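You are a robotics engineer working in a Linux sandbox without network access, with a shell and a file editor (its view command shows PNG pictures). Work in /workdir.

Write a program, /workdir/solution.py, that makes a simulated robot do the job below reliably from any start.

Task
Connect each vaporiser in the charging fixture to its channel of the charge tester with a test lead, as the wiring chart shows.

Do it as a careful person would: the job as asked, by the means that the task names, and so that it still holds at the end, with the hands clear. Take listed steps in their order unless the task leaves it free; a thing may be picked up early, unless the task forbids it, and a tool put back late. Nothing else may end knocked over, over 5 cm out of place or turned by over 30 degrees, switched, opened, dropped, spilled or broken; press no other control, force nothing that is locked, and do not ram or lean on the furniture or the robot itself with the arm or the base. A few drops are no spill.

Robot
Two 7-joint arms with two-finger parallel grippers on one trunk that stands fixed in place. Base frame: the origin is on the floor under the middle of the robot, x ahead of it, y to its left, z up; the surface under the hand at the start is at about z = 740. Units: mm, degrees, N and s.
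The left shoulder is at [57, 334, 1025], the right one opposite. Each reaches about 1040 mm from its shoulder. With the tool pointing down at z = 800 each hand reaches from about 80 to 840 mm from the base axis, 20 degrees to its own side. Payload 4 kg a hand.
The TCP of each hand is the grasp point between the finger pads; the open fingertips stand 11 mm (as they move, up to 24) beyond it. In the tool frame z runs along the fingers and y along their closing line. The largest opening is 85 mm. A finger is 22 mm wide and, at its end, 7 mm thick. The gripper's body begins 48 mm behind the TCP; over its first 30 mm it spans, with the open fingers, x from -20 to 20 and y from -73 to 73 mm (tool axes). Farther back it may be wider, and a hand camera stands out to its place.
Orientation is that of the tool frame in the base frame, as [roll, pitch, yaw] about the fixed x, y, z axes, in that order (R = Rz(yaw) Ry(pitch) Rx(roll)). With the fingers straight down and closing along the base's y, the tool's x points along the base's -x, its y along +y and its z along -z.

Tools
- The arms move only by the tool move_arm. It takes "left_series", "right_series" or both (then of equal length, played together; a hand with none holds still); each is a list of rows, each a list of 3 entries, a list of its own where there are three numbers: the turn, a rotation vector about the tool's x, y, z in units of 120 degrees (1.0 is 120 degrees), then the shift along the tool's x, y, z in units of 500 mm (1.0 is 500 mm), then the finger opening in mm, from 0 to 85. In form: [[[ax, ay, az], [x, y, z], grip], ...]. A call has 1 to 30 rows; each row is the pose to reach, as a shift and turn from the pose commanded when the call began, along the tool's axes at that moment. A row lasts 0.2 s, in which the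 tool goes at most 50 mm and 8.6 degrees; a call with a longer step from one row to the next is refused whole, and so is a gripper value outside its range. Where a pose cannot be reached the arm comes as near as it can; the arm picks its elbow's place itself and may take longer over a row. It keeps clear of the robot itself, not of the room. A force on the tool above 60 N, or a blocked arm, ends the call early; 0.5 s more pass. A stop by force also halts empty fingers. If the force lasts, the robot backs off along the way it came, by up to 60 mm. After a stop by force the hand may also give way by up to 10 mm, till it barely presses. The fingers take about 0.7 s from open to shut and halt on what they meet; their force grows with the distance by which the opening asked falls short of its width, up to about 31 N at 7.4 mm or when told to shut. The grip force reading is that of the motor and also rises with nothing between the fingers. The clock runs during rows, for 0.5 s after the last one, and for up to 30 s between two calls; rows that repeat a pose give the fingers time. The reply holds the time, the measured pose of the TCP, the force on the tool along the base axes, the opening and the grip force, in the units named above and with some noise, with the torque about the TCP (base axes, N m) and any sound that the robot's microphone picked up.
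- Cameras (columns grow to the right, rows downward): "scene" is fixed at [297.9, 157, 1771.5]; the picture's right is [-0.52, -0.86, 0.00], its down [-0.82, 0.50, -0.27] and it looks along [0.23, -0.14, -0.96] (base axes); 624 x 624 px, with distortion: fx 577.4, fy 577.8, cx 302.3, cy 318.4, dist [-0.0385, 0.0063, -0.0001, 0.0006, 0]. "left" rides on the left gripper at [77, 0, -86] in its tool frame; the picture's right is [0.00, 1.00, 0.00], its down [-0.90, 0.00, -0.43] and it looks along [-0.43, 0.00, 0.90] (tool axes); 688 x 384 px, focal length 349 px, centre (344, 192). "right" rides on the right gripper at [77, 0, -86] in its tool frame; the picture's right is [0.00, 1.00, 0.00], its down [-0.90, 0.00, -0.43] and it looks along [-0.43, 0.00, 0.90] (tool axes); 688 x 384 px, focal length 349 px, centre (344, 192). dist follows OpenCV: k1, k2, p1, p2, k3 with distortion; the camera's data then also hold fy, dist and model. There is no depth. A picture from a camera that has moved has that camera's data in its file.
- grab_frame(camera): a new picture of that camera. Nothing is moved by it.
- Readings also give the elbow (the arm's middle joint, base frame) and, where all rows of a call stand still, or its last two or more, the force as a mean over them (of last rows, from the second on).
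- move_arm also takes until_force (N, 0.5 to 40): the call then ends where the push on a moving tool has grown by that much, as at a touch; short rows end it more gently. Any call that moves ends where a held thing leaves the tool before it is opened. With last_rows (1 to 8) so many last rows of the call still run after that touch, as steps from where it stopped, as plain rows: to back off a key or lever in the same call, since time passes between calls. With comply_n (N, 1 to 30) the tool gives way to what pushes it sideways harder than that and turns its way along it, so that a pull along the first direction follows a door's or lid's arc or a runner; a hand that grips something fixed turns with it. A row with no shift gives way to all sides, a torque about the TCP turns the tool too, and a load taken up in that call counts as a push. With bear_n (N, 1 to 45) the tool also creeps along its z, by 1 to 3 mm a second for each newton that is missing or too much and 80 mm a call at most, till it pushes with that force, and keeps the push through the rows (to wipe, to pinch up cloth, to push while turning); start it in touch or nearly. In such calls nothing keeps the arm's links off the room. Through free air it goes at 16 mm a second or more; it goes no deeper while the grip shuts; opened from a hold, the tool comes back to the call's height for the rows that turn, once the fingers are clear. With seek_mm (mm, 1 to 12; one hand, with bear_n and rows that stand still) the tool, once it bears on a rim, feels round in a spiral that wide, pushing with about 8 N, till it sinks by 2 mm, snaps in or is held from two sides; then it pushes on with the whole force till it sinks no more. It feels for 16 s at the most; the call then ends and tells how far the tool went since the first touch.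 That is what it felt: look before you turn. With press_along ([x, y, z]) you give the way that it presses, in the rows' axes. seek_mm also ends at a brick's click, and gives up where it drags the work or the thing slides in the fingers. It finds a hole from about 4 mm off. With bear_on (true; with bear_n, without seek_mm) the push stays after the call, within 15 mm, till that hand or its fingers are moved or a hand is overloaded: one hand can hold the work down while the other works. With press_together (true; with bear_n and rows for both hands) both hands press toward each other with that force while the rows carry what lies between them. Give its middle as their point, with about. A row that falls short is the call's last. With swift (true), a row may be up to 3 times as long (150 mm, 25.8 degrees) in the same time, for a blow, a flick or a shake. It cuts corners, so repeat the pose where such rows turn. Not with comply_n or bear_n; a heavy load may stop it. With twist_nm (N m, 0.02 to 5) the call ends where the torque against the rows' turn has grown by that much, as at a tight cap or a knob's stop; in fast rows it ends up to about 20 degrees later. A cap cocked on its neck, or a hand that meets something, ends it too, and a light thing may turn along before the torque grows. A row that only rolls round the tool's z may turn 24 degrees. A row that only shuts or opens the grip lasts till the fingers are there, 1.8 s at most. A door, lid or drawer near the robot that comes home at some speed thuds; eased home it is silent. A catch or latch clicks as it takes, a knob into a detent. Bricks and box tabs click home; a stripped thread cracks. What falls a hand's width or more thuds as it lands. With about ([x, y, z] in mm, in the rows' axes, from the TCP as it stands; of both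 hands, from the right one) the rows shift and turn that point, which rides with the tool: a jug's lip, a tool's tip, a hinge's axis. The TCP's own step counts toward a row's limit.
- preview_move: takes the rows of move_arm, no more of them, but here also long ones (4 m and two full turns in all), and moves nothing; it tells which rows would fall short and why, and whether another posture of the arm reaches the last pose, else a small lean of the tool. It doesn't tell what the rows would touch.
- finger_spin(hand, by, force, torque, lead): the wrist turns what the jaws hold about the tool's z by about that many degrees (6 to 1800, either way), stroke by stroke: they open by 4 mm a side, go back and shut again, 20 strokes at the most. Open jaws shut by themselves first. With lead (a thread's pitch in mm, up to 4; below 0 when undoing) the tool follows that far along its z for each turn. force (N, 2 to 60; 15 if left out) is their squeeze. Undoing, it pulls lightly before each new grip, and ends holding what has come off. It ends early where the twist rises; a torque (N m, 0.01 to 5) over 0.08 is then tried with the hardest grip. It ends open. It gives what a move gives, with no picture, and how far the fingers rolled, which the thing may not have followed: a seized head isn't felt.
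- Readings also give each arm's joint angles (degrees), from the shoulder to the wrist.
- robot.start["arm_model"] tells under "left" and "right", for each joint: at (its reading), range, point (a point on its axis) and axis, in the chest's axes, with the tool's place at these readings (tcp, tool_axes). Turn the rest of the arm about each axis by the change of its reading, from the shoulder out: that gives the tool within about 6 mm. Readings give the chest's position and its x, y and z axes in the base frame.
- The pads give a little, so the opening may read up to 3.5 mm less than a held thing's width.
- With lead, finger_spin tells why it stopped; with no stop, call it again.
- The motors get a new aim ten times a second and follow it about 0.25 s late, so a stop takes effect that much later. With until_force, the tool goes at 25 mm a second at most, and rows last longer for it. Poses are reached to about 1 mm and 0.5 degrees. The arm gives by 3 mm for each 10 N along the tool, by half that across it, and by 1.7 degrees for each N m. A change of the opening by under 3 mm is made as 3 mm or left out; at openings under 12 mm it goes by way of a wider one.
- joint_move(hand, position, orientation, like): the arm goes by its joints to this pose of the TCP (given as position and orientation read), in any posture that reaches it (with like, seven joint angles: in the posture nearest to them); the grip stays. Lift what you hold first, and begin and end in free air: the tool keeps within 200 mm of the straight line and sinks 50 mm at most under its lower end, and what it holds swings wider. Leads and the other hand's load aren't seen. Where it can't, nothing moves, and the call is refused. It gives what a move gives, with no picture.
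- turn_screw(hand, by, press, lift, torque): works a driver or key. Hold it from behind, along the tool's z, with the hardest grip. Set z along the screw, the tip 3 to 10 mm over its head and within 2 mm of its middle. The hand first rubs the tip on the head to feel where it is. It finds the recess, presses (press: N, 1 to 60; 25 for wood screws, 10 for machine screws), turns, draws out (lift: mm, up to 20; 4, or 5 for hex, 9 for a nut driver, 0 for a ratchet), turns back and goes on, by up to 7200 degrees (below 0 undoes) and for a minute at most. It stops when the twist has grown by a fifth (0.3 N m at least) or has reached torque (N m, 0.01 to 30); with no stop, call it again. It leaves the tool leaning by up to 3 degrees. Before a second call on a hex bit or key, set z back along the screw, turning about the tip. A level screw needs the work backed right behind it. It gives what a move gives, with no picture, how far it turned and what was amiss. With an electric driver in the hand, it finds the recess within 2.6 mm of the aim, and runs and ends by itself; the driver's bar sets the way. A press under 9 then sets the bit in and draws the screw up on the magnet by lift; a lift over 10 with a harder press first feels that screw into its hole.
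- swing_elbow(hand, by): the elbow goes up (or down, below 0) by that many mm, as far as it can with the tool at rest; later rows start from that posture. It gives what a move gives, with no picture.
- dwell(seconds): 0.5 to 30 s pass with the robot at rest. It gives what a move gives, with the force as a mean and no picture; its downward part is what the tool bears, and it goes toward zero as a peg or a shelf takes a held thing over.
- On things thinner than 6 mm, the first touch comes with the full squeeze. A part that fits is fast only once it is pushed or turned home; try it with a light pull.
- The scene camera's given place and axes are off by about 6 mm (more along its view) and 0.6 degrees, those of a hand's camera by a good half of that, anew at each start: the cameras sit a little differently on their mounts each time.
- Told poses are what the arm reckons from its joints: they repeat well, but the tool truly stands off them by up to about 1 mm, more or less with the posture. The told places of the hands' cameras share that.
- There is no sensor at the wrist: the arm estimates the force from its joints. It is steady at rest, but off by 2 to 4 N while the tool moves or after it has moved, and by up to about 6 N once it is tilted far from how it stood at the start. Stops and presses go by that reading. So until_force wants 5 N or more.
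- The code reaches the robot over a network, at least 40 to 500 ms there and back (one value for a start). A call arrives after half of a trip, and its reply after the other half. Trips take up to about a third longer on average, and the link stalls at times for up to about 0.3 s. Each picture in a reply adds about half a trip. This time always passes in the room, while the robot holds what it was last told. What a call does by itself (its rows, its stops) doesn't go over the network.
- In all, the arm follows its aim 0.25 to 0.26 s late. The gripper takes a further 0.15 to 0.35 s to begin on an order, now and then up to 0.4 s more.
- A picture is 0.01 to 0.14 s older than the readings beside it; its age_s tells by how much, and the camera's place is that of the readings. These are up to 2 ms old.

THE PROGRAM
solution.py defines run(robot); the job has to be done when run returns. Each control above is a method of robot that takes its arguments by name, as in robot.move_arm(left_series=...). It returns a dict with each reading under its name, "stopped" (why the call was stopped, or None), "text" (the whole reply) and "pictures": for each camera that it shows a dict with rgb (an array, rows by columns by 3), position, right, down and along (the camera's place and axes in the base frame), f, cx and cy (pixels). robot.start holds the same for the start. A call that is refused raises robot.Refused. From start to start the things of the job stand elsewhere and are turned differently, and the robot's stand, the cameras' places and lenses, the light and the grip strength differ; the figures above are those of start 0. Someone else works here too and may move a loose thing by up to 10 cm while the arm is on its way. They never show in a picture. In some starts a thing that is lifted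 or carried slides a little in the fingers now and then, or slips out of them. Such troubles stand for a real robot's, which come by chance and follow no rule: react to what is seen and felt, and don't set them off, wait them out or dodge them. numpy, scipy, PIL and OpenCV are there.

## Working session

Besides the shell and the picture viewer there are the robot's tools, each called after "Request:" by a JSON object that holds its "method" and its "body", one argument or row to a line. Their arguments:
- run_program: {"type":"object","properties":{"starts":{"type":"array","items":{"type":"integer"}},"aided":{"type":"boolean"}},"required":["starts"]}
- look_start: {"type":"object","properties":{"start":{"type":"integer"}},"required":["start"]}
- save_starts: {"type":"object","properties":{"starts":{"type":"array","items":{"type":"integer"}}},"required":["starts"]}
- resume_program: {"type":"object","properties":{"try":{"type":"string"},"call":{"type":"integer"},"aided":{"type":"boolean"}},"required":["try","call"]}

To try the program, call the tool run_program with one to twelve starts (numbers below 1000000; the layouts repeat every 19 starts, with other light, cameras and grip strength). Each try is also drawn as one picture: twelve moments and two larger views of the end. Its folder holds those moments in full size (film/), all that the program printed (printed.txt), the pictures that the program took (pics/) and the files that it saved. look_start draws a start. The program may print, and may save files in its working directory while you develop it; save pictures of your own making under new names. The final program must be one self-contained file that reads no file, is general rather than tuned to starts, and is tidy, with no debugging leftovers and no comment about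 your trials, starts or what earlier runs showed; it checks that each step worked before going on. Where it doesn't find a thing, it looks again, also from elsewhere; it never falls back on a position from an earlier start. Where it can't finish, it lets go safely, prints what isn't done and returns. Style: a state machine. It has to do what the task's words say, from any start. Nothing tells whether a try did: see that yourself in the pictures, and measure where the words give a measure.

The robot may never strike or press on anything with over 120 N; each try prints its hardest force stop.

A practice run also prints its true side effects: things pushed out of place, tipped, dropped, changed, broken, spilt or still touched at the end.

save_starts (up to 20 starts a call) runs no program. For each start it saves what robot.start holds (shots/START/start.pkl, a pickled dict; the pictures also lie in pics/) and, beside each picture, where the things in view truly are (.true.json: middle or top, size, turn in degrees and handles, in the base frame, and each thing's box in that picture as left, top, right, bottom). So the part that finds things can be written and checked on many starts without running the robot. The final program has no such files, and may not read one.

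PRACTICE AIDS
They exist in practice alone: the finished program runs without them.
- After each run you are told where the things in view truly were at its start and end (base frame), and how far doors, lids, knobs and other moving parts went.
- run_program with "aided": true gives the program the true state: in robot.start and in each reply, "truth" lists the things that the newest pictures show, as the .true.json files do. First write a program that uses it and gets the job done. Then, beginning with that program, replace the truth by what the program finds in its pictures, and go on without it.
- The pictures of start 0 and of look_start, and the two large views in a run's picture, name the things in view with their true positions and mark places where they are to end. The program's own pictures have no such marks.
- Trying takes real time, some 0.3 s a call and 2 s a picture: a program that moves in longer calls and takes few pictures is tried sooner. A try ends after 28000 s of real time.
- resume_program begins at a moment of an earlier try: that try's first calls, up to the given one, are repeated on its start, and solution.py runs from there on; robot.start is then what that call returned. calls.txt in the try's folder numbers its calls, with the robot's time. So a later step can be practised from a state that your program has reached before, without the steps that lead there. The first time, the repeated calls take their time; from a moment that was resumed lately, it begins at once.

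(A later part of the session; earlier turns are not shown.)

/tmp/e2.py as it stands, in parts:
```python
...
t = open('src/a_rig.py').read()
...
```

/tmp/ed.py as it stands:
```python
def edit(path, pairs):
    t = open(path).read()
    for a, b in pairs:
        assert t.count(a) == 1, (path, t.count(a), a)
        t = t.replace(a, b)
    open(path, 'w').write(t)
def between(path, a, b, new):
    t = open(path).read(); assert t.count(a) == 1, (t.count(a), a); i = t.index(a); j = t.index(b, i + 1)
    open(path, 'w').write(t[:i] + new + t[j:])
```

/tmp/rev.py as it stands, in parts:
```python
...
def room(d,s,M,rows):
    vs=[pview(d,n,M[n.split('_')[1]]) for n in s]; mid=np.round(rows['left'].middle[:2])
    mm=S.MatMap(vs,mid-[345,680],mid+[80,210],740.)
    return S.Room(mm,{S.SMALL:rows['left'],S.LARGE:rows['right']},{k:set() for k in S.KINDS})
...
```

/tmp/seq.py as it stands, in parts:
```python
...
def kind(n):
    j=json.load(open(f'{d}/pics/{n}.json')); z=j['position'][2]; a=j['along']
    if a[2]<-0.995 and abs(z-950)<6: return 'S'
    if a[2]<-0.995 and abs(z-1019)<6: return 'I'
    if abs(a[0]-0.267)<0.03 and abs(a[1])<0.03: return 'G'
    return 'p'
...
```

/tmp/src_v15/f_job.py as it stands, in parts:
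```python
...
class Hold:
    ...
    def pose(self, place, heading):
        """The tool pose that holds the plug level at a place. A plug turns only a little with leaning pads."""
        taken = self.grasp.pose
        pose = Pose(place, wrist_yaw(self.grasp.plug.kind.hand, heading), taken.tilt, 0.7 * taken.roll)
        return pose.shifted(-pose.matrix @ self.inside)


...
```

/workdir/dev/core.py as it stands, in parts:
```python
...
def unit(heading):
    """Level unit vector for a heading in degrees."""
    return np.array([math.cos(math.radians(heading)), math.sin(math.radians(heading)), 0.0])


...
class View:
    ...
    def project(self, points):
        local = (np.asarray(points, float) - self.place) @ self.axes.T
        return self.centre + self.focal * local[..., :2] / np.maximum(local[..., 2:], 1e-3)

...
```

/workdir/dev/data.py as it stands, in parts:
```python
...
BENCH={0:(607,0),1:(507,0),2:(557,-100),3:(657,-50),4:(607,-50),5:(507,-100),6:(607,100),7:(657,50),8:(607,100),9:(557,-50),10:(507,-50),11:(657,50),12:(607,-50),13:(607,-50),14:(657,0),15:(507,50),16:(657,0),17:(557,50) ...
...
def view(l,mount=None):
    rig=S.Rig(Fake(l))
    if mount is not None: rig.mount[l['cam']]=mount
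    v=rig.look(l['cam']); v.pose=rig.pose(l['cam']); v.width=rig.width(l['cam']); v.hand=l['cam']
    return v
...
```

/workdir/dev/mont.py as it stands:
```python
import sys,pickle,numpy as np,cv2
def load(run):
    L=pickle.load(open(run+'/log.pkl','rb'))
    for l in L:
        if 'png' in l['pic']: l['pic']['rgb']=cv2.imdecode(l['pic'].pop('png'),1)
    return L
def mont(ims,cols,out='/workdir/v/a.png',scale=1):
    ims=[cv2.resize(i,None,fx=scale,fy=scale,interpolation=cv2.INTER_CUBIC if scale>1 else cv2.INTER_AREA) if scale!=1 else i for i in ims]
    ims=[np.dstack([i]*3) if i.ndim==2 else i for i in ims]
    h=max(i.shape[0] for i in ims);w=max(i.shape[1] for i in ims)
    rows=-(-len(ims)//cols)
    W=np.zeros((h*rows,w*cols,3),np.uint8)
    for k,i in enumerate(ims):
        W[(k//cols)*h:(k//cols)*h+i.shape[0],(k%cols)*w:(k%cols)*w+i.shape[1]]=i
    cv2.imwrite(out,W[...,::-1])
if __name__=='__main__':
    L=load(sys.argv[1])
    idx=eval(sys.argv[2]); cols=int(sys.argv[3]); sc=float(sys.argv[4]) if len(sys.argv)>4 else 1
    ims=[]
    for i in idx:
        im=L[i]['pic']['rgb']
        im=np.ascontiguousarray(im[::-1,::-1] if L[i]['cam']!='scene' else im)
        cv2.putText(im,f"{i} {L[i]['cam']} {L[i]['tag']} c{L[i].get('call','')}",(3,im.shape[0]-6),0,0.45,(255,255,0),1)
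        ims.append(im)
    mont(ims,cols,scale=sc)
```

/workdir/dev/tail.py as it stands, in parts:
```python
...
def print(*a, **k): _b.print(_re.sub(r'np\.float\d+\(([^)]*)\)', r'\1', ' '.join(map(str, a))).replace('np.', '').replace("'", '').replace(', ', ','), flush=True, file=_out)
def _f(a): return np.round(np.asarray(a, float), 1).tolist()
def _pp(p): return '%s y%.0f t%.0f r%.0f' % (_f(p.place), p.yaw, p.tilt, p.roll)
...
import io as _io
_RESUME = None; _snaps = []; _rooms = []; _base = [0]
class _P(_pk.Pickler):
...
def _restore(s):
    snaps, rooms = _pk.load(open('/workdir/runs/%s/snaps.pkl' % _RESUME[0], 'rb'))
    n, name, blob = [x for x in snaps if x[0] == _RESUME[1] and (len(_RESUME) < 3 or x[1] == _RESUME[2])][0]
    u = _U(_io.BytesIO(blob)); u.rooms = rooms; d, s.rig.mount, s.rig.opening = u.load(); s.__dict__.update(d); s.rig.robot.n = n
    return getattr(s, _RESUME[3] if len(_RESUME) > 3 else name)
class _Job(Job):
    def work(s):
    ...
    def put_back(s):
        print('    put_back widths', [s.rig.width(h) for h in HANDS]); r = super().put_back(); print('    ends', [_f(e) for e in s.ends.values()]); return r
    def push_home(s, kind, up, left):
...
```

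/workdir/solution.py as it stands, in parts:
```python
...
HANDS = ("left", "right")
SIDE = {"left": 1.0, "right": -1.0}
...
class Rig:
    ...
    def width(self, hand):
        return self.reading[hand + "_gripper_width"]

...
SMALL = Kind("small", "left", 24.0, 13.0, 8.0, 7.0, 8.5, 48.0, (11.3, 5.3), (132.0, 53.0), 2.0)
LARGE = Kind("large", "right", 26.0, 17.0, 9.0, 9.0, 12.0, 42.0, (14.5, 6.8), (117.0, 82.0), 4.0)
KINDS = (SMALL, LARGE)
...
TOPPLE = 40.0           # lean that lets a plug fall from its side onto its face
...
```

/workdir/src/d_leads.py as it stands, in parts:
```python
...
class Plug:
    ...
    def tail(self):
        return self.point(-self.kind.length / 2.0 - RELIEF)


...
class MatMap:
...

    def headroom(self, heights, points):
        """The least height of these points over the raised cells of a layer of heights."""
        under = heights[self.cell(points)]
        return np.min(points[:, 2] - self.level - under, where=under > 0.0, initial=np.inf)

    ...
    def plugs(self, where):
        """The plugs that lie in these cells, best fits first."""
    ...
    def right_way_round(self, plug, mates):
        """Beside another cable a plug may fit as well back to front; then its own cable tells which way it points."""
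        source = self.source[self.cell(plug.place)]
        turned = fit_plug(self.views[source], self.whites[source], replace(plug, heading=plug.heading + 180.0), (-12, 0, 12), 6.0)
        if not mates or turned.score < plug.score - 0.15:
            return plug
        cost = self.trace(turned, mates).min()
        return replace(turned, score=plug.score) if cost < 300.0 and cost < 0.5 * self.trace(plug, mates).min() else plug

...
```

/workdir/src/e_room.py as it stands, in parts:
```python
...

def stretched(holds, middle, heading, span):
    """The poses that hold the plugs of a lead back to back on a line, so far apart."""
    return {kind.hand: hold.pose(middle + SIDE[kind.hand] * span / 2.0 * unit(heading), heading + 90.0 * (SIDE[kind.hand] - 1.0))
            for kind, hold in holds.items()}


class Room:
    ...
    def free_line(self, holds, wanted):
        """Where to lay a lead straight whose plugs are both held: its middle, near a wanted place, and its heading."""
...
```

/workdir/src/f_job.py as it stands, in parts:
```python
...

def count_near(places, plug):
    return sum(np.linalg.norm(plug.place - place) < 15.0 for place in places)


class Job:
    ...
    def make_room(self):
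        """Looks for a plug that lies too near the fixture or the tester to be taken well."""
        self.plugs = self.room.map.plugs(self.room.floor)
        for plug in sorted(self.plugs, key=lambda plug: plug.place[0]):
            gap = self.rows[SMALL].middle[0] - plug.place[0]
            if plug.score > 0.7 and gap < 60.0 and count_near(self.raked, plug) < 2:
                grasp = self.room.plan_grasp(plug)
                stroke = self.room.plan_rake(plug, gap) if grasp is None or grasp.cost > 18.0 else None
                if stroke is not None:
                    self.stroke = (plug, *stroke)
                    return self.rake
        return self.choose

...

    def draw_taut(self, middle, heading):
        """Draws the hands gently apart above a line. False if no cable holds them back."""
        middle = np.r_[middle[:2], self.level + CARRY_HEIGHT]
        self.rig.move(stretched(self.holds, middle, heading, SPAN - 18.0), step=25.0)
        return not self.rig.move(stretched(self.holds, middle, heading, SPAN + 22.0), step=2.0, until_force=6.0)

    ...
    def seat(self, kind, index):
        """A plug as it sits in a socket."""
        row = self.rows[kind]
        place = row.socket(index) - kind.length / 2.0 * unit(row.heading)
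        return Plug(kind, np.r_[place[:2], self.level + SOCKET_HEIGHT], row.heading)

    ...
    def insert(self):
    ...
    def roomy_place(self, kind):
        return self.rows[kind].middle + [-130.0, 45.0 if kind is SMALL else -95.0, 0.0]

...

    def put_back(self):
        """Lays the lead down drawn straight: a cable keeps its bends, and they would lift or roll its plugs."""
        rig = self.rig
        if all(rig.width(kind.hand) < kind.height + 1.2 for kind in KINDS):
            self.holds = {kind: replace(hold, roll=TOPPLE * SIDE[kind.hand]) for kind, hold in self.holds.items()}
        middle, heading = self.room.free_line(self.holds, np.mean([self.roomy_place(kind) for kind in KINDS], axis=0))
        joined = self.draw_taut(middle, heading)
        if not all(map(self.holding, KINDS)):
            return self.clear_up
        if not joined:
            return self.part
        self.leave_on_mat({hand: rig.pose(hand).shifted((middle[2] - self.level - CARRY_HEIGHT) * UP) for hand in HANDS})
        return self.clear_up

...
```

View /workdir/v/a.png

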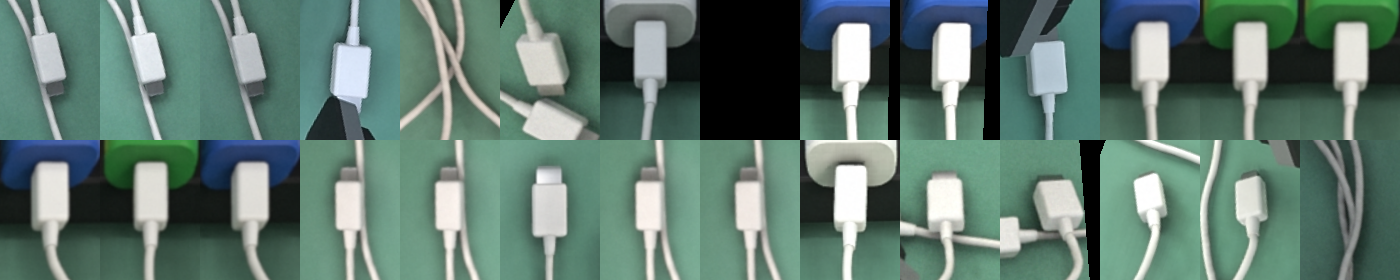

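```bash
cd /workdir && cat > /tmp/e11.py <<'E'
import sys; sys.path.insert(0,'/tmp')
from ed import *
edit('src/d_leads.py',[("        return replace(turned, score=plug.score) if cost","        return turned if cost")])
edit('src/f_job.py',[("""        self.plugs = self.room.map.plugs(self.room.floor)
""","""        seats = [self.seat(kind, index) for kind in KINDS for index in self.seated[kind]]
        self.plugs = self.room.map.plugs(self.room.floor & ~self.room.map.covered_by(seats))
"""),
("""        if all(rig.width(kind.hand) < kind.height + 1.2 for kind in KINDS):
            self.holds = {kind: replace(hold, roll=TOPPLE * SIDE[kind.hand]) for kind, hold in self.holds.items()}
""","""        for kind in (kind for kind in KINDS if rig.width(kind.hand) < kind.height + 1.2):
            self.holds[kind] = replace(self.holds[kind], roll=TOPPLE * SIDE[kind.hand])
""")])
edit('src/d_leads.py',[("""    def headroom(self, heights, points):
""","""    def covered_by(self, plugs):
        \"\"\"The cells on which plugs that stand above the mat appear.\"\"\"
        cameras, covered = np.array([view.place for view in self.views])[self.source], np.zeros(self.seen.shape, bool)
        for plug in plugs:
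            sight = self.points + (cameras - self.points) * (plug.place[2] - self.level) / (cameras[..., 2:] - self.level)
            covered |= np.linalg.norm((sight - plug.place)[..., :2], axis=2) < plug.kind.length / 2.0 + 2.0
        return covered

    def headroom(self, heights, points):
""")])
edit('dev/tail.py',[("s.rig.robot.n = n\n","s.rig.robot.n = n\n    _AFTER(s)\n"),("_RESUME = None;","_AFTER = lambda s: None\n_RESUME = None;"),
("print('    put_back widths', [s.rig.width(h) for h in HANDS]); r = super().put_back(); print('    ends', [_f(e) for e in s.ends.values()]); return r",
 "print('    put_back widths', [s.rig.width(h) for h in HANDS]); r = super().put_back(); print('    ends', [_f(e) for e in s.ends.values()], [_pp(s.rig.pose(h)) for h in HANDS]); return r")])
E
python3 /tmp/e11.py && cat > dev/r122.sh <<'E'
#!/bin/bash
cd /workdir && ./build 1 ${1:-9} ${2:-6} && cat >> solution.py <<'F'
_RESUME = ('056_start122', 18, 'survey')
def _AFTER(s): s.seated = {SMALL: {4, 3, 2}, LARGE: {2, 4, 3}}
F
E
chmod +x dev/r122.sh && dev/r122.sh 4 4 && ./py - <<'E'
import pickle,numpy as np
from data import BENCH
res=pickle.load(open('/tmp/rev2.pkl','rb'))
c=[r for r in res if r['place'][0]>BENCH[int(r['d'].split('start')[1])%19][0]-22 and abs((r['h']+20)%180-20)<20]
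print(len(c),np.histogram([r['sc'] for r in c],np.arange(.55,1.01,.05))[0])
E
```

```text
30 [11  4  6  4  0  0  5  0  0]
```

Request:
{"method": "resume_program", "body": {
  "try": "055_start122",
  "call": 299,
  "aided": true
}}

```text
start 122: the program ran to its end; ended at 583 s after 130 calls; force stops 0; side effects: none; picture: runs/057_start122/film.png
truly, at the start (base frame, mm): test lead middle [451.0, 70.0, 742.0]; small plug middle [459.0, 297.0, 746.0], turned -7.0 degrees; large plug middle [448.0, -159.0, 744.0], turned 179.0 degrees; test lead middle [403.0, 103.0, 742.0]; small plug middle [399.0, 332.0, 744.0], turned 1.0 degrees; large plug middle [408.0, -128.0, 744.0], turned -179.0 degrees; test lead middle [533.0, 66.0, 742.0]; small plug middle [562.0, 293.0, 744.0], turned -7.0 degrees; large plug middle [506.0, -163.0, 744.0], turned 173.0 degrees; test lead middle [463.0, 141.0, 743.0]; small plug middle [468.0, 368.0, 744.0], turned -1.0 degrees; large plug middle [464.0, -89.0, 745.0], turned -177.0 degrees; test lead middle [567.0, 166.0, 742.0]; small plug middle [577.0, 395.0, 744.0], turned -3.0 degrees; large plug middle [554.0, -64.0, 744.0], turned 177.0 degrees; pink vaporiser middle [592.0, -265.0, 795.0], turned -96.0 degrees
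truly, at the end (base frame, mm): test lead middle [473.0, 119.0, 748.0]; small plug middle [470.0, 347.0, 746.0], turned 158.0 degrees; large plug middle [475.0, -111.0, 746.0], turned -162.0 degrees; test lead middle [402.0, 103.0, 742.0]; small plug middle [399.0, 332.0, 744.0], turned 1.0 degrees; large plug middle [408.0, -128.0, 744.0], turned -179.0 degrees; test lead middle [484.0, 110.0, 753.0]; small plug middle [594.0, 194.0, 780.0], turned -90.0 degrees; large plug middle [594.0, 5.0, 779.0], turned -90.0 degrees; test lead middle [510.0, 129.0, 760.0]; small plug middle [594.0, 290.0, 780.0], turned -89.0 degrees; large plug middle [594.0, -37.0, 780.0], turned -90.0 degrees; test lead middle [508.0, 81.0, 757.0]; small plug middle [594.0, 242.0, 780.0], turned -89.0 degrees; large plug middle [594.0, -79.0, 780.0], turned -90.0 degrees; pink vaporiser middle [592.0, -265.0, 795.0], turned -96.0 degrees
```

```bash
cd /workdir && d=$(ls -d runs/* | tail -1); echo $d; cat $d/log.txt $d/printed.txt | cut -c1-200
```

```text
runs/057_start122
    leads [([(398,331,1.0),(407,-125,0.95)],True_),([(476,353,0.84,^),(475,-100,0.91)],True_)]
[27] 419s choose -> pick (True_,False_,[([475.5,351.6,765.2] y76 t0 r0,18.0,0),([474.5,-96.9,765.2] y-72 t0 r0,27.0,0)])
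[39] 435s pick -> lift ([([475.6,352.8,765.2] y76 t0 r0,18.0,0.82),([473.7,-97.2,765.2] y-72 t0 r0,27.0,0.87)],[7.9,17.3])
[41] 437s lift -> clear_up 
[41] 437s clear_up -> put_back 
    put_back widths [7.9,17.3]
    ends [[477.6,354.3,750.5],[476.3,-108.2,744.9]] [[508.5,354.2,868.1] y90 t-0 r40,[476.7,-105.8,876.5] y-90 t-0 r0]
[48] 450s put_back -> clear_up 
    leads [([(399,331,1.0),(407,-126,0.95)],True_),([(470,346,0.83,^),(475,-107,0.93)],True_)]
[61] 462s choose -> pick (True_,False_,[([470.6,345.0,765.2] y78 t0 r0,18.0,0),([474.2,-103.3,765.2] y-72 t0 r0,27.0,0)])
[73] 479s pick -> lift ([([470.7,347.0,765.2] y78 t0 r0,18.0,0.81),([473.5,-103.3,765.2] y-72 t0 r0,27.0,0.89)],[7.9,17.3])
[75] 481s lift -> clear_up 
[75] 481s clear_up -> put_back 
    put_back widths [7.9,16.9]
    ends [[476.1,354.4,750.5],[477.2,-108.3,744.8]] [[506.4,353.7,867.7] y90 t-0 r40,[476.2,-105.7,874.6] y-90 t-0 r0]
[82] 494s put_back -> clear_up 
    leads [([(398,332,0.99),(407,-126,0.95)],True_),([(476,-104,0.91)],False)]
[95] 507s choose -> pick (False,False_,[([474.8,-100.8,765.2] y-71 t0 r0,27.0,0)])
[106] 523s pick -> tow ([([474.4,-101.1,765.2] y-72 t0 r0,27.0,0.88)],[16.9])
    tow large stuck [591.7,338.1,744.7] [[329.2,-116.6,894.7],[534.2,238.5,744.7]]
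    set_down large [329.0,-117.0,744.7] anchor [534.2,238.5,744.7]
[113] 539s tow -> clear_up 
    leads [([(398,331,1.0),(407,-126,0.95)],True_),([(464,273,0.89,^),(328,-116,0.96)],True_)]
[125] 549s choose -> pick (True_,False_,[([463.2,271.3,765.2] y58 t0 r0,18.0,0),([330.5,-113.2,765.2] y-118 t0 r0,27.0,0)])
[135] 563s pick -> lift ([([462.6,273.7,765.2] y56 t0 r0,18.0,0.8),([331.3,-113.7,765.2] y-122 t0 r0,27.0,0.88)],[7.9,17.3])
[137] 566s lift -> clear_up 
[137] 566s clear_up -> put_back 
    put_back widths [7.9,17.3]
    ends [[476.9,355.1,750.5],[475.7,-108.5,745.9]] [[507.9,355.5,868.1] y89 t-1 r40,[475.0,-105.1,876.4] y-90 t-0 r0]
[144] 579s put_back -> clear_up 
real 261
```

```bash
cd /workdir && cat > /tmp/e12.py <<'E'
import sys; sys.path.insert(0,'/tmp')
from ed import *
edit('src/e_room.py',[('''def stretched(holds, middle, heading, span):
    """The poses that hold the plugs of a lead back to back on a line, so far apart."""
    return {kind.hand: hold.pose(middle + SIDE[kind.hand] * span / 2.0 * unit(heading), heading + 90.0 * (SIDE[kind.hand] - 1.0))
            for kind, hold in holds.items()}
''','''def stretched(holds, middle, heading, span, bend=0.0):
    """The poses that hold the plugs of a lead back to back on a line, so far apart and so far turned off it."""
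    return {kind.hand: hold.pose(middle + SIDE[kind.hand] * span / 2.0 * unit(heading),
                                 heading + 90.0 * (SIDE[kind.hand] - 1.0) + bend * SIDE[kind.hand])
            for kind, hold in holds.items()}
''')])
edit('src/f_job.py',[('''    def draw_taut(self, middle, heading):''','''    def draw_taut(self, middle, heading, bend=0.0):'''),
("SPAN - 18.0), step=25.0)","SPAN - 18.0, bend), step=25.0)"),("SPAN + 22.0), step=2.0","SPAN + 22.0, bend), step=2.0")])
between('src/f_job.py','    def put_back(self):','        if not all(map(self.holding, KINDS)):\n            return self.clear_up\n        if not joined','''    def put_back(self):
        """Lays the lead down drawn straight: a cable keeps its bends, and they would lift or roll its plugs.
        For a plug that lay on its side, the cable is first bent to and fro to take out any kink."""
        rig = self.rig
        on_side = [kind for kind in KINDS if rig.width(kind.hand) < kind.height + 1.2]
        toppled = {kind: replace(hold, roll=TOPPLE * SIDE[kind.hand]) if kind in on_side else hold for kind, hold in self.holds.items()}
        middle, heading = self.room.free_line(toppled, np.mean([self.roomy_place(kind) for kind in KINDS], axis=0))
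        for bend in BENDS if on_side else ():
            if not self.draw_taut(middle, heading, bend) or not all(map(self.holding, KINDS)):
                break
        self.holds = toppled
        joined = self.draw_taut(middle, heading)
''')
edit('src/f_job.py',[("\n\n\ndef count_near(","\nBENDS = (30.0, -24.0, 18.0)     # each undoes most of what the one before has left in a cable\n\n\ndef count_near(")])
E
python3 /tmp/e12.py && dev/r122.sh 4 3
```

```text
(no output)
```

Request:
{"method": "resume_program", "body": {
  "try": "055_start122",
  "call": 299,
  "aided": true
}}

```text
start 122: the program ran to its end; ended at 548 s after 98 calls; force stops 0; side effects: none; picture: runs/058_start122/film.png
truly, at the start (base frame, mm): test lead middle [451.0, 70.0, 742.0]; small plug middle [459.0, 297.0, 746.0], turned -7.0 degrees; large plug middle [448.0, -159.0, 744.0], turned 179.0 degrees; test lead middle [403.0, 103.0, 742.0]; small plug middle [399.0, 332.0, 744.0], turned 1.0 degrees; large plug middle [408.0, -128.0, 744.0], turned -179.0 degrees; test lead middle [533.0, 66.0, 742.0]; small plug middle [562.0, 293.0, 744.0], turned -7.0 degrees; large plug middle [506.0, -163.0, 744.0], turned 173.0 degrees; test lead middle [463.0, 141.0, 743.0]; small plug middle [468.0, 368.0, 744.0], turned -1.0 degrees; large plug middle [464.0, -89.0, 745.0], turned -177.0 degrees; test lead middle [567.0, 166.0, 742.0]; small plug middle [577.0, 395.0, 744.0], turned -3.0 degrees; large plug middle [554.0, -64.0, 744.0], turned 177.0 degrees; pink vaporiser middle [592.0, -265.0, 795.0], turned -96.0 degrees
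truly, at the end (base frame, mm): test lead middle [418.0, 68.0, 744.0]; small plug middle [452.0, 284.0, 746.0], turned 133.0 degrees; large plug middle [329.0, -120.0, 746.0], turned 138.0 degrees; test lead middle [402.0, 103.0, 742.0]; small plug middle [399.0, 332.0, 744.0], turned 1.0 degrees; large plug middle [408.0, -128.0, 744.0], turned -179.0 degrees; test lead middle [484.0, 110.0, 754.0]; small plug middle [594.0, 194.0, 780.0], turned -90.0 degrees; large plug middle [594.0, 5.0, 780.0], turned -90.0 degrees; test lead middle [509.0, 128.0, 761.0]; small plug middle [594.0, 290.0, 780.0], turned -90.0 degrees; large plug middle [594.0, -37.0, 780.0], turned -90.0 degrees; test lead middle [507.0, 81.0, 758.0]; small plug middle [594.0, 242.0, 780.0], turned -89.0 degrees; large plug middle [594.0, -79.0, 780.0], turned -90.0 degrees; pink vaporiser middle [592.0, -265.0, 795.0], turned -96.0 degrees
```

```bash
cd /workdir && d=$(ls -d runs/* | tail -1); echo $d; cat $d/log.txt $d/printed.txt | cut -c1-200
```

```text
runs/058_start122
    leads [([(398,331,0.99),(407,-126,0.96)],True_),([(476,352,0.82,^),(475,-100,0.92)],True_)]
[27] 419s choose -> pick (True_,False_,[([475.6,350.1,765.2] y76 t0 r0,18.0,0),([474.4,-97.0,765.2] y-70 t0 r0,27.0,0)])
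[39] 435s pick -> lift ([([476.2,352.5,765.2] y78 t0 r0,18.0,0.81),([474.1,-97.6,765.2] y-71 t0 r0,27.0,0.88)],[7.9,16.9])
[41] 437s lift -> clear_up 
[41] 437s clear_up -> put_back 
    put_back widths [7.9,16.9]
    ends [[476.1,355.2,750.4],[476.0,-107.5,745.3]] [[507.4,353.7,867.9] y90 t0 r40,[475.8,-104.8,876.7] y-90 t0 r0]
[54] 462s put_back -> clear_up 
    leads [([(398,332,1.0),(407,-126,0.95)],True_),([(475,-108,0.93)],False)]
[67] 473s choose -> pick (False,False_,[([475.3,-104.5,765.2] y-87 t0 r0,27.0,0)])
[78] 490s pick -> tow ([([475.3,-105.0,765.2] y-87 t0 r0,27.0,0.84)],[16.9])
    tow large stuck [591.7,334.0,744.7] [[290.5,-96.0,894.7],[525.7,239.8,744.7]]
    set_down large [317.0,-100.0,744.7] anchor [525.7,239.8,744.7]
[85] 506s tow -> clear_up 
    leads [([(398,332,0.99),(407,-126,0.97)],False_),([(315,-102,0.94)],False)]
[97] 515s choose -> pick (False,False_,[([318.5,-99.7,765.2] y-130 t0 r0,27.0,0)])
[106] 529s pick -> tow ([([320.2,-100.9,765.2] y-134 t0 r0,27.0,0.87)],[16.9])
    tow large stuck [591.7,339.2,744.7] [[329.2,-115.5,894.7],[534.2,239.6,744.7]]
    set_down large [329.0,-115.0,744.7] anchor [534.2,239.6,744.7]
[113] 545s tow -> clear_up 
real 222
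```

```bash
cd /workdir && cat > /tmp/v58.py <<'E'
from data import *
d=sys.argv[1]; L=load(d); T=[]
for l in L:
    if l['tag'] in ('survey','pick','inspect') and l['cam']=='left' and l['truth']:
        ts=[t for t in l['truth'] if t['name']=='small plug' and t['centre'][2]<760 and t['centre'][0]>420]
        if not ts: continue
        v=view(l); x,y=v.project(np.array(ts[0]['centre'])).astype(int)
        if 60<x<628 and 60<y<300 and l['tag']!='inspect':
            print(l['call'],l['tag'],{k:ts[0][k] for k in ts[0] if k in('centre','yaw','tilt')})
            im=cv2.resize(v.rgb[y-60:y+60,x-40:x+40],None,fx=3,fy=3,interpolation=cv2.INTER_CUBIC); cv2.putText(im,str(l['call']),(3,20),0,0.7,(255,255,0),2); T.append(im)
mont(T[:6],6)
E
./py /tmp/v58.py runs/058_start122
```

```text
23 survey {'centre': [476.0, 353.0, 746.0], 'yaw': 154.0, 'tilt': 90}
29 pick {'centre': [476.0, 353.0, 746.0], 'yaw': 154.0, 'tilt': 90}
63 survey {'centre': [471.0, 350.0, 746.0], 'yaw': 153.0, 'tilt': 90}
93 survey {'centre': [452.0, 290.0, 746.0], 'yaw': 141.0, 'tilt': 90}
```

View /workdir/v/a.png

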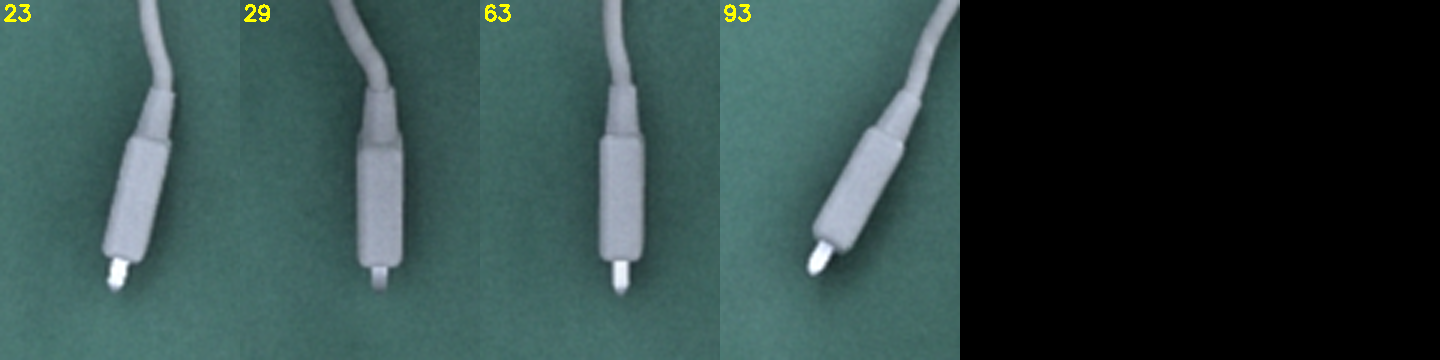

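```bash
cd /workdir && ls && wc -l src/*.py && diff -r src_bak9 src
```

```text
__pycache__
build
dev
pics
py
runs
shots
solution.py
src
src_bak5
src_bak6
src_bak7
src_bak8
src_bak9
start0
v
  225 src/a_rig.py
   87 src/b_calib.py
  249 src/c_bench.py
  290 src/d_leads.py
  185 src/e_room.py
  639 src/f_job.py
    4 src/g_run.py
 1679 total
diff -r src_bak9/d_leads.py src/d_leads.py
205a206,213
>     def covered_by(self, plugs):
>         """The cells on which plugs that stand above the mat appear."""
>         cameras, covered = np.array([view.place for view in self.views])[self.source], np.zeros(self.seen.shape, bool)
>         for plug in plugs:
>             sight = self.points + (cameras - self.points) * (plug.place[2] - self.level) / (cameras[..., 2:] - self.level)
>             covered |= np.linalg.norm((sight - plug.place)[..., :2], axis=2) < plug.kind.length / 2.0 + 2.0
>         return covered
> 
238c246,255
<         return plugs
---
>         return [self.right_way_round(plug, [other for other in plugs if other.kind is not plug.kind]) for plug in plugs]
> 
>     def right_way_round(self, plug, mates):
>         """Beside another cable a plug may fit as well back to front; then its own cable tells which way it points."""
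>         source = self.source[self.cell(plug.place)]
>         turned = fit_plug(self.views[source], self.whites[source], replace(plug, heading=plug.heading + 180.0), (-12, 0, 12), 6.0)
>         if not mates or turned.score < plug.score - 0.15:
>             return plug
>         cost = self.trace(turned, mates).min()
>         return turned if cost < 300.0 and cost < 0.5 * self.trace(plug, mates).min() else plug
diff -r src_bak9/e_room.py src/e_room.py
70,72c70,73
< def stretched(holds, middle, heading, span):
<     """The poses that hold the plugs of a lead back to back on a line, so far apart."""
<     return {kind.hand: hold.pose(middle + SIDE[kind.hand] * span / 2.0 * unit(heading), heading + 90.0 * (SIDE[kind.hand] - 1.0))
---
> def stretched(holds, middle, heading, span, bend=0.0):
>     """The poses that hold the plugs of a lead back to back on a line, so far apart and so far turned off it."""
>     return {kind.hand: hold.pose(middle + SIDE[kind.hand] * span / 2.0 * unit(heading),
>                                  heading + 90.0 * (SIDE[kind.hand] - 1.0) + bend * SIDE[kind.hand])
diff -r src_bak9/f_job.py src/f_job.py
44a45
> BENDS = (30.0, -24.0, 18.0)     # each undoes most of what the one before has left in a cable
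209c210,211
<         self.plugs = self.room.map.plugs(self.room.floor)
---
>         seats = [self.seat(kind, index) for kind in KINDS for index in self.seated[kind]]
>         self.plugs = self.room.map.plugs(self.room.floor & ~self.room.map.covered_by(seats))
361c363
<     def draw_taut(self, middle, heading):
---
>     def draw_taut(self, middle, heading, bend=0.0):
364,365c366,367
<         self.rig.move(stretched(self.holds, middle, heading, SPAN - 18.0), step=25.0)
<         return not self.rig.move(stretched(self.holds, middle, heading, SPAN + 22.0), step=2.0, until_force=6.0)
---
>         self.rig.move(stretched(self.holds, middle, heading, SPAN - 18.0, bend), step=25.0)
>         return not self.rig.move(stretched(self.holds, middle, heading, SPAN + 22.0, bend), step=2.0, until_force=6.0)
547c549,550
<         """Lays the lead down drawn straight: a cable keeps its bends, and they would lift or roll its plugs."""
---
>         """Lays the lead down drawn straight: a cable keeps its bends, and they would lift or roll its plugs.
>         For a plug that lay on its side, the cable is first bent to and fro to take out any kink."""
549,551c552,558
<         if all(rig.width(kind.hand) < kind.height + 1.2 for kind in KINDS):
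<             self.holds = {kind: replace(hold, roll=TOPPLE * SIDE[kind.hand]) for kind, hold in self.holds.items()}
<         middle, heading = self.room.free_line(self.holds, np.mean([self.roomy_place(kind) for kind in KINDS], axis=0))
---
>         on_side = [kind for kind in KINDS if rig.width(kind.hand) < kind.height + 1.2]
>         toppled = {kind: replace(hold, roll=TOPPLE * SIDE[kind.hand]) if kind in on_side else hold for kind, hold in self.holds.items()}
>         middle, heading = self.room.free_line(toppled, np.mean([self.roomy_place(kind) for kind in KINDS], axis=0))
>         for bend in BENDS if on_side else ():
>             if not self.draw_taut(middle, heading, bend) or not all(map(self.holding, KINDS)):
>                 break
>         self.holds = toppled
```

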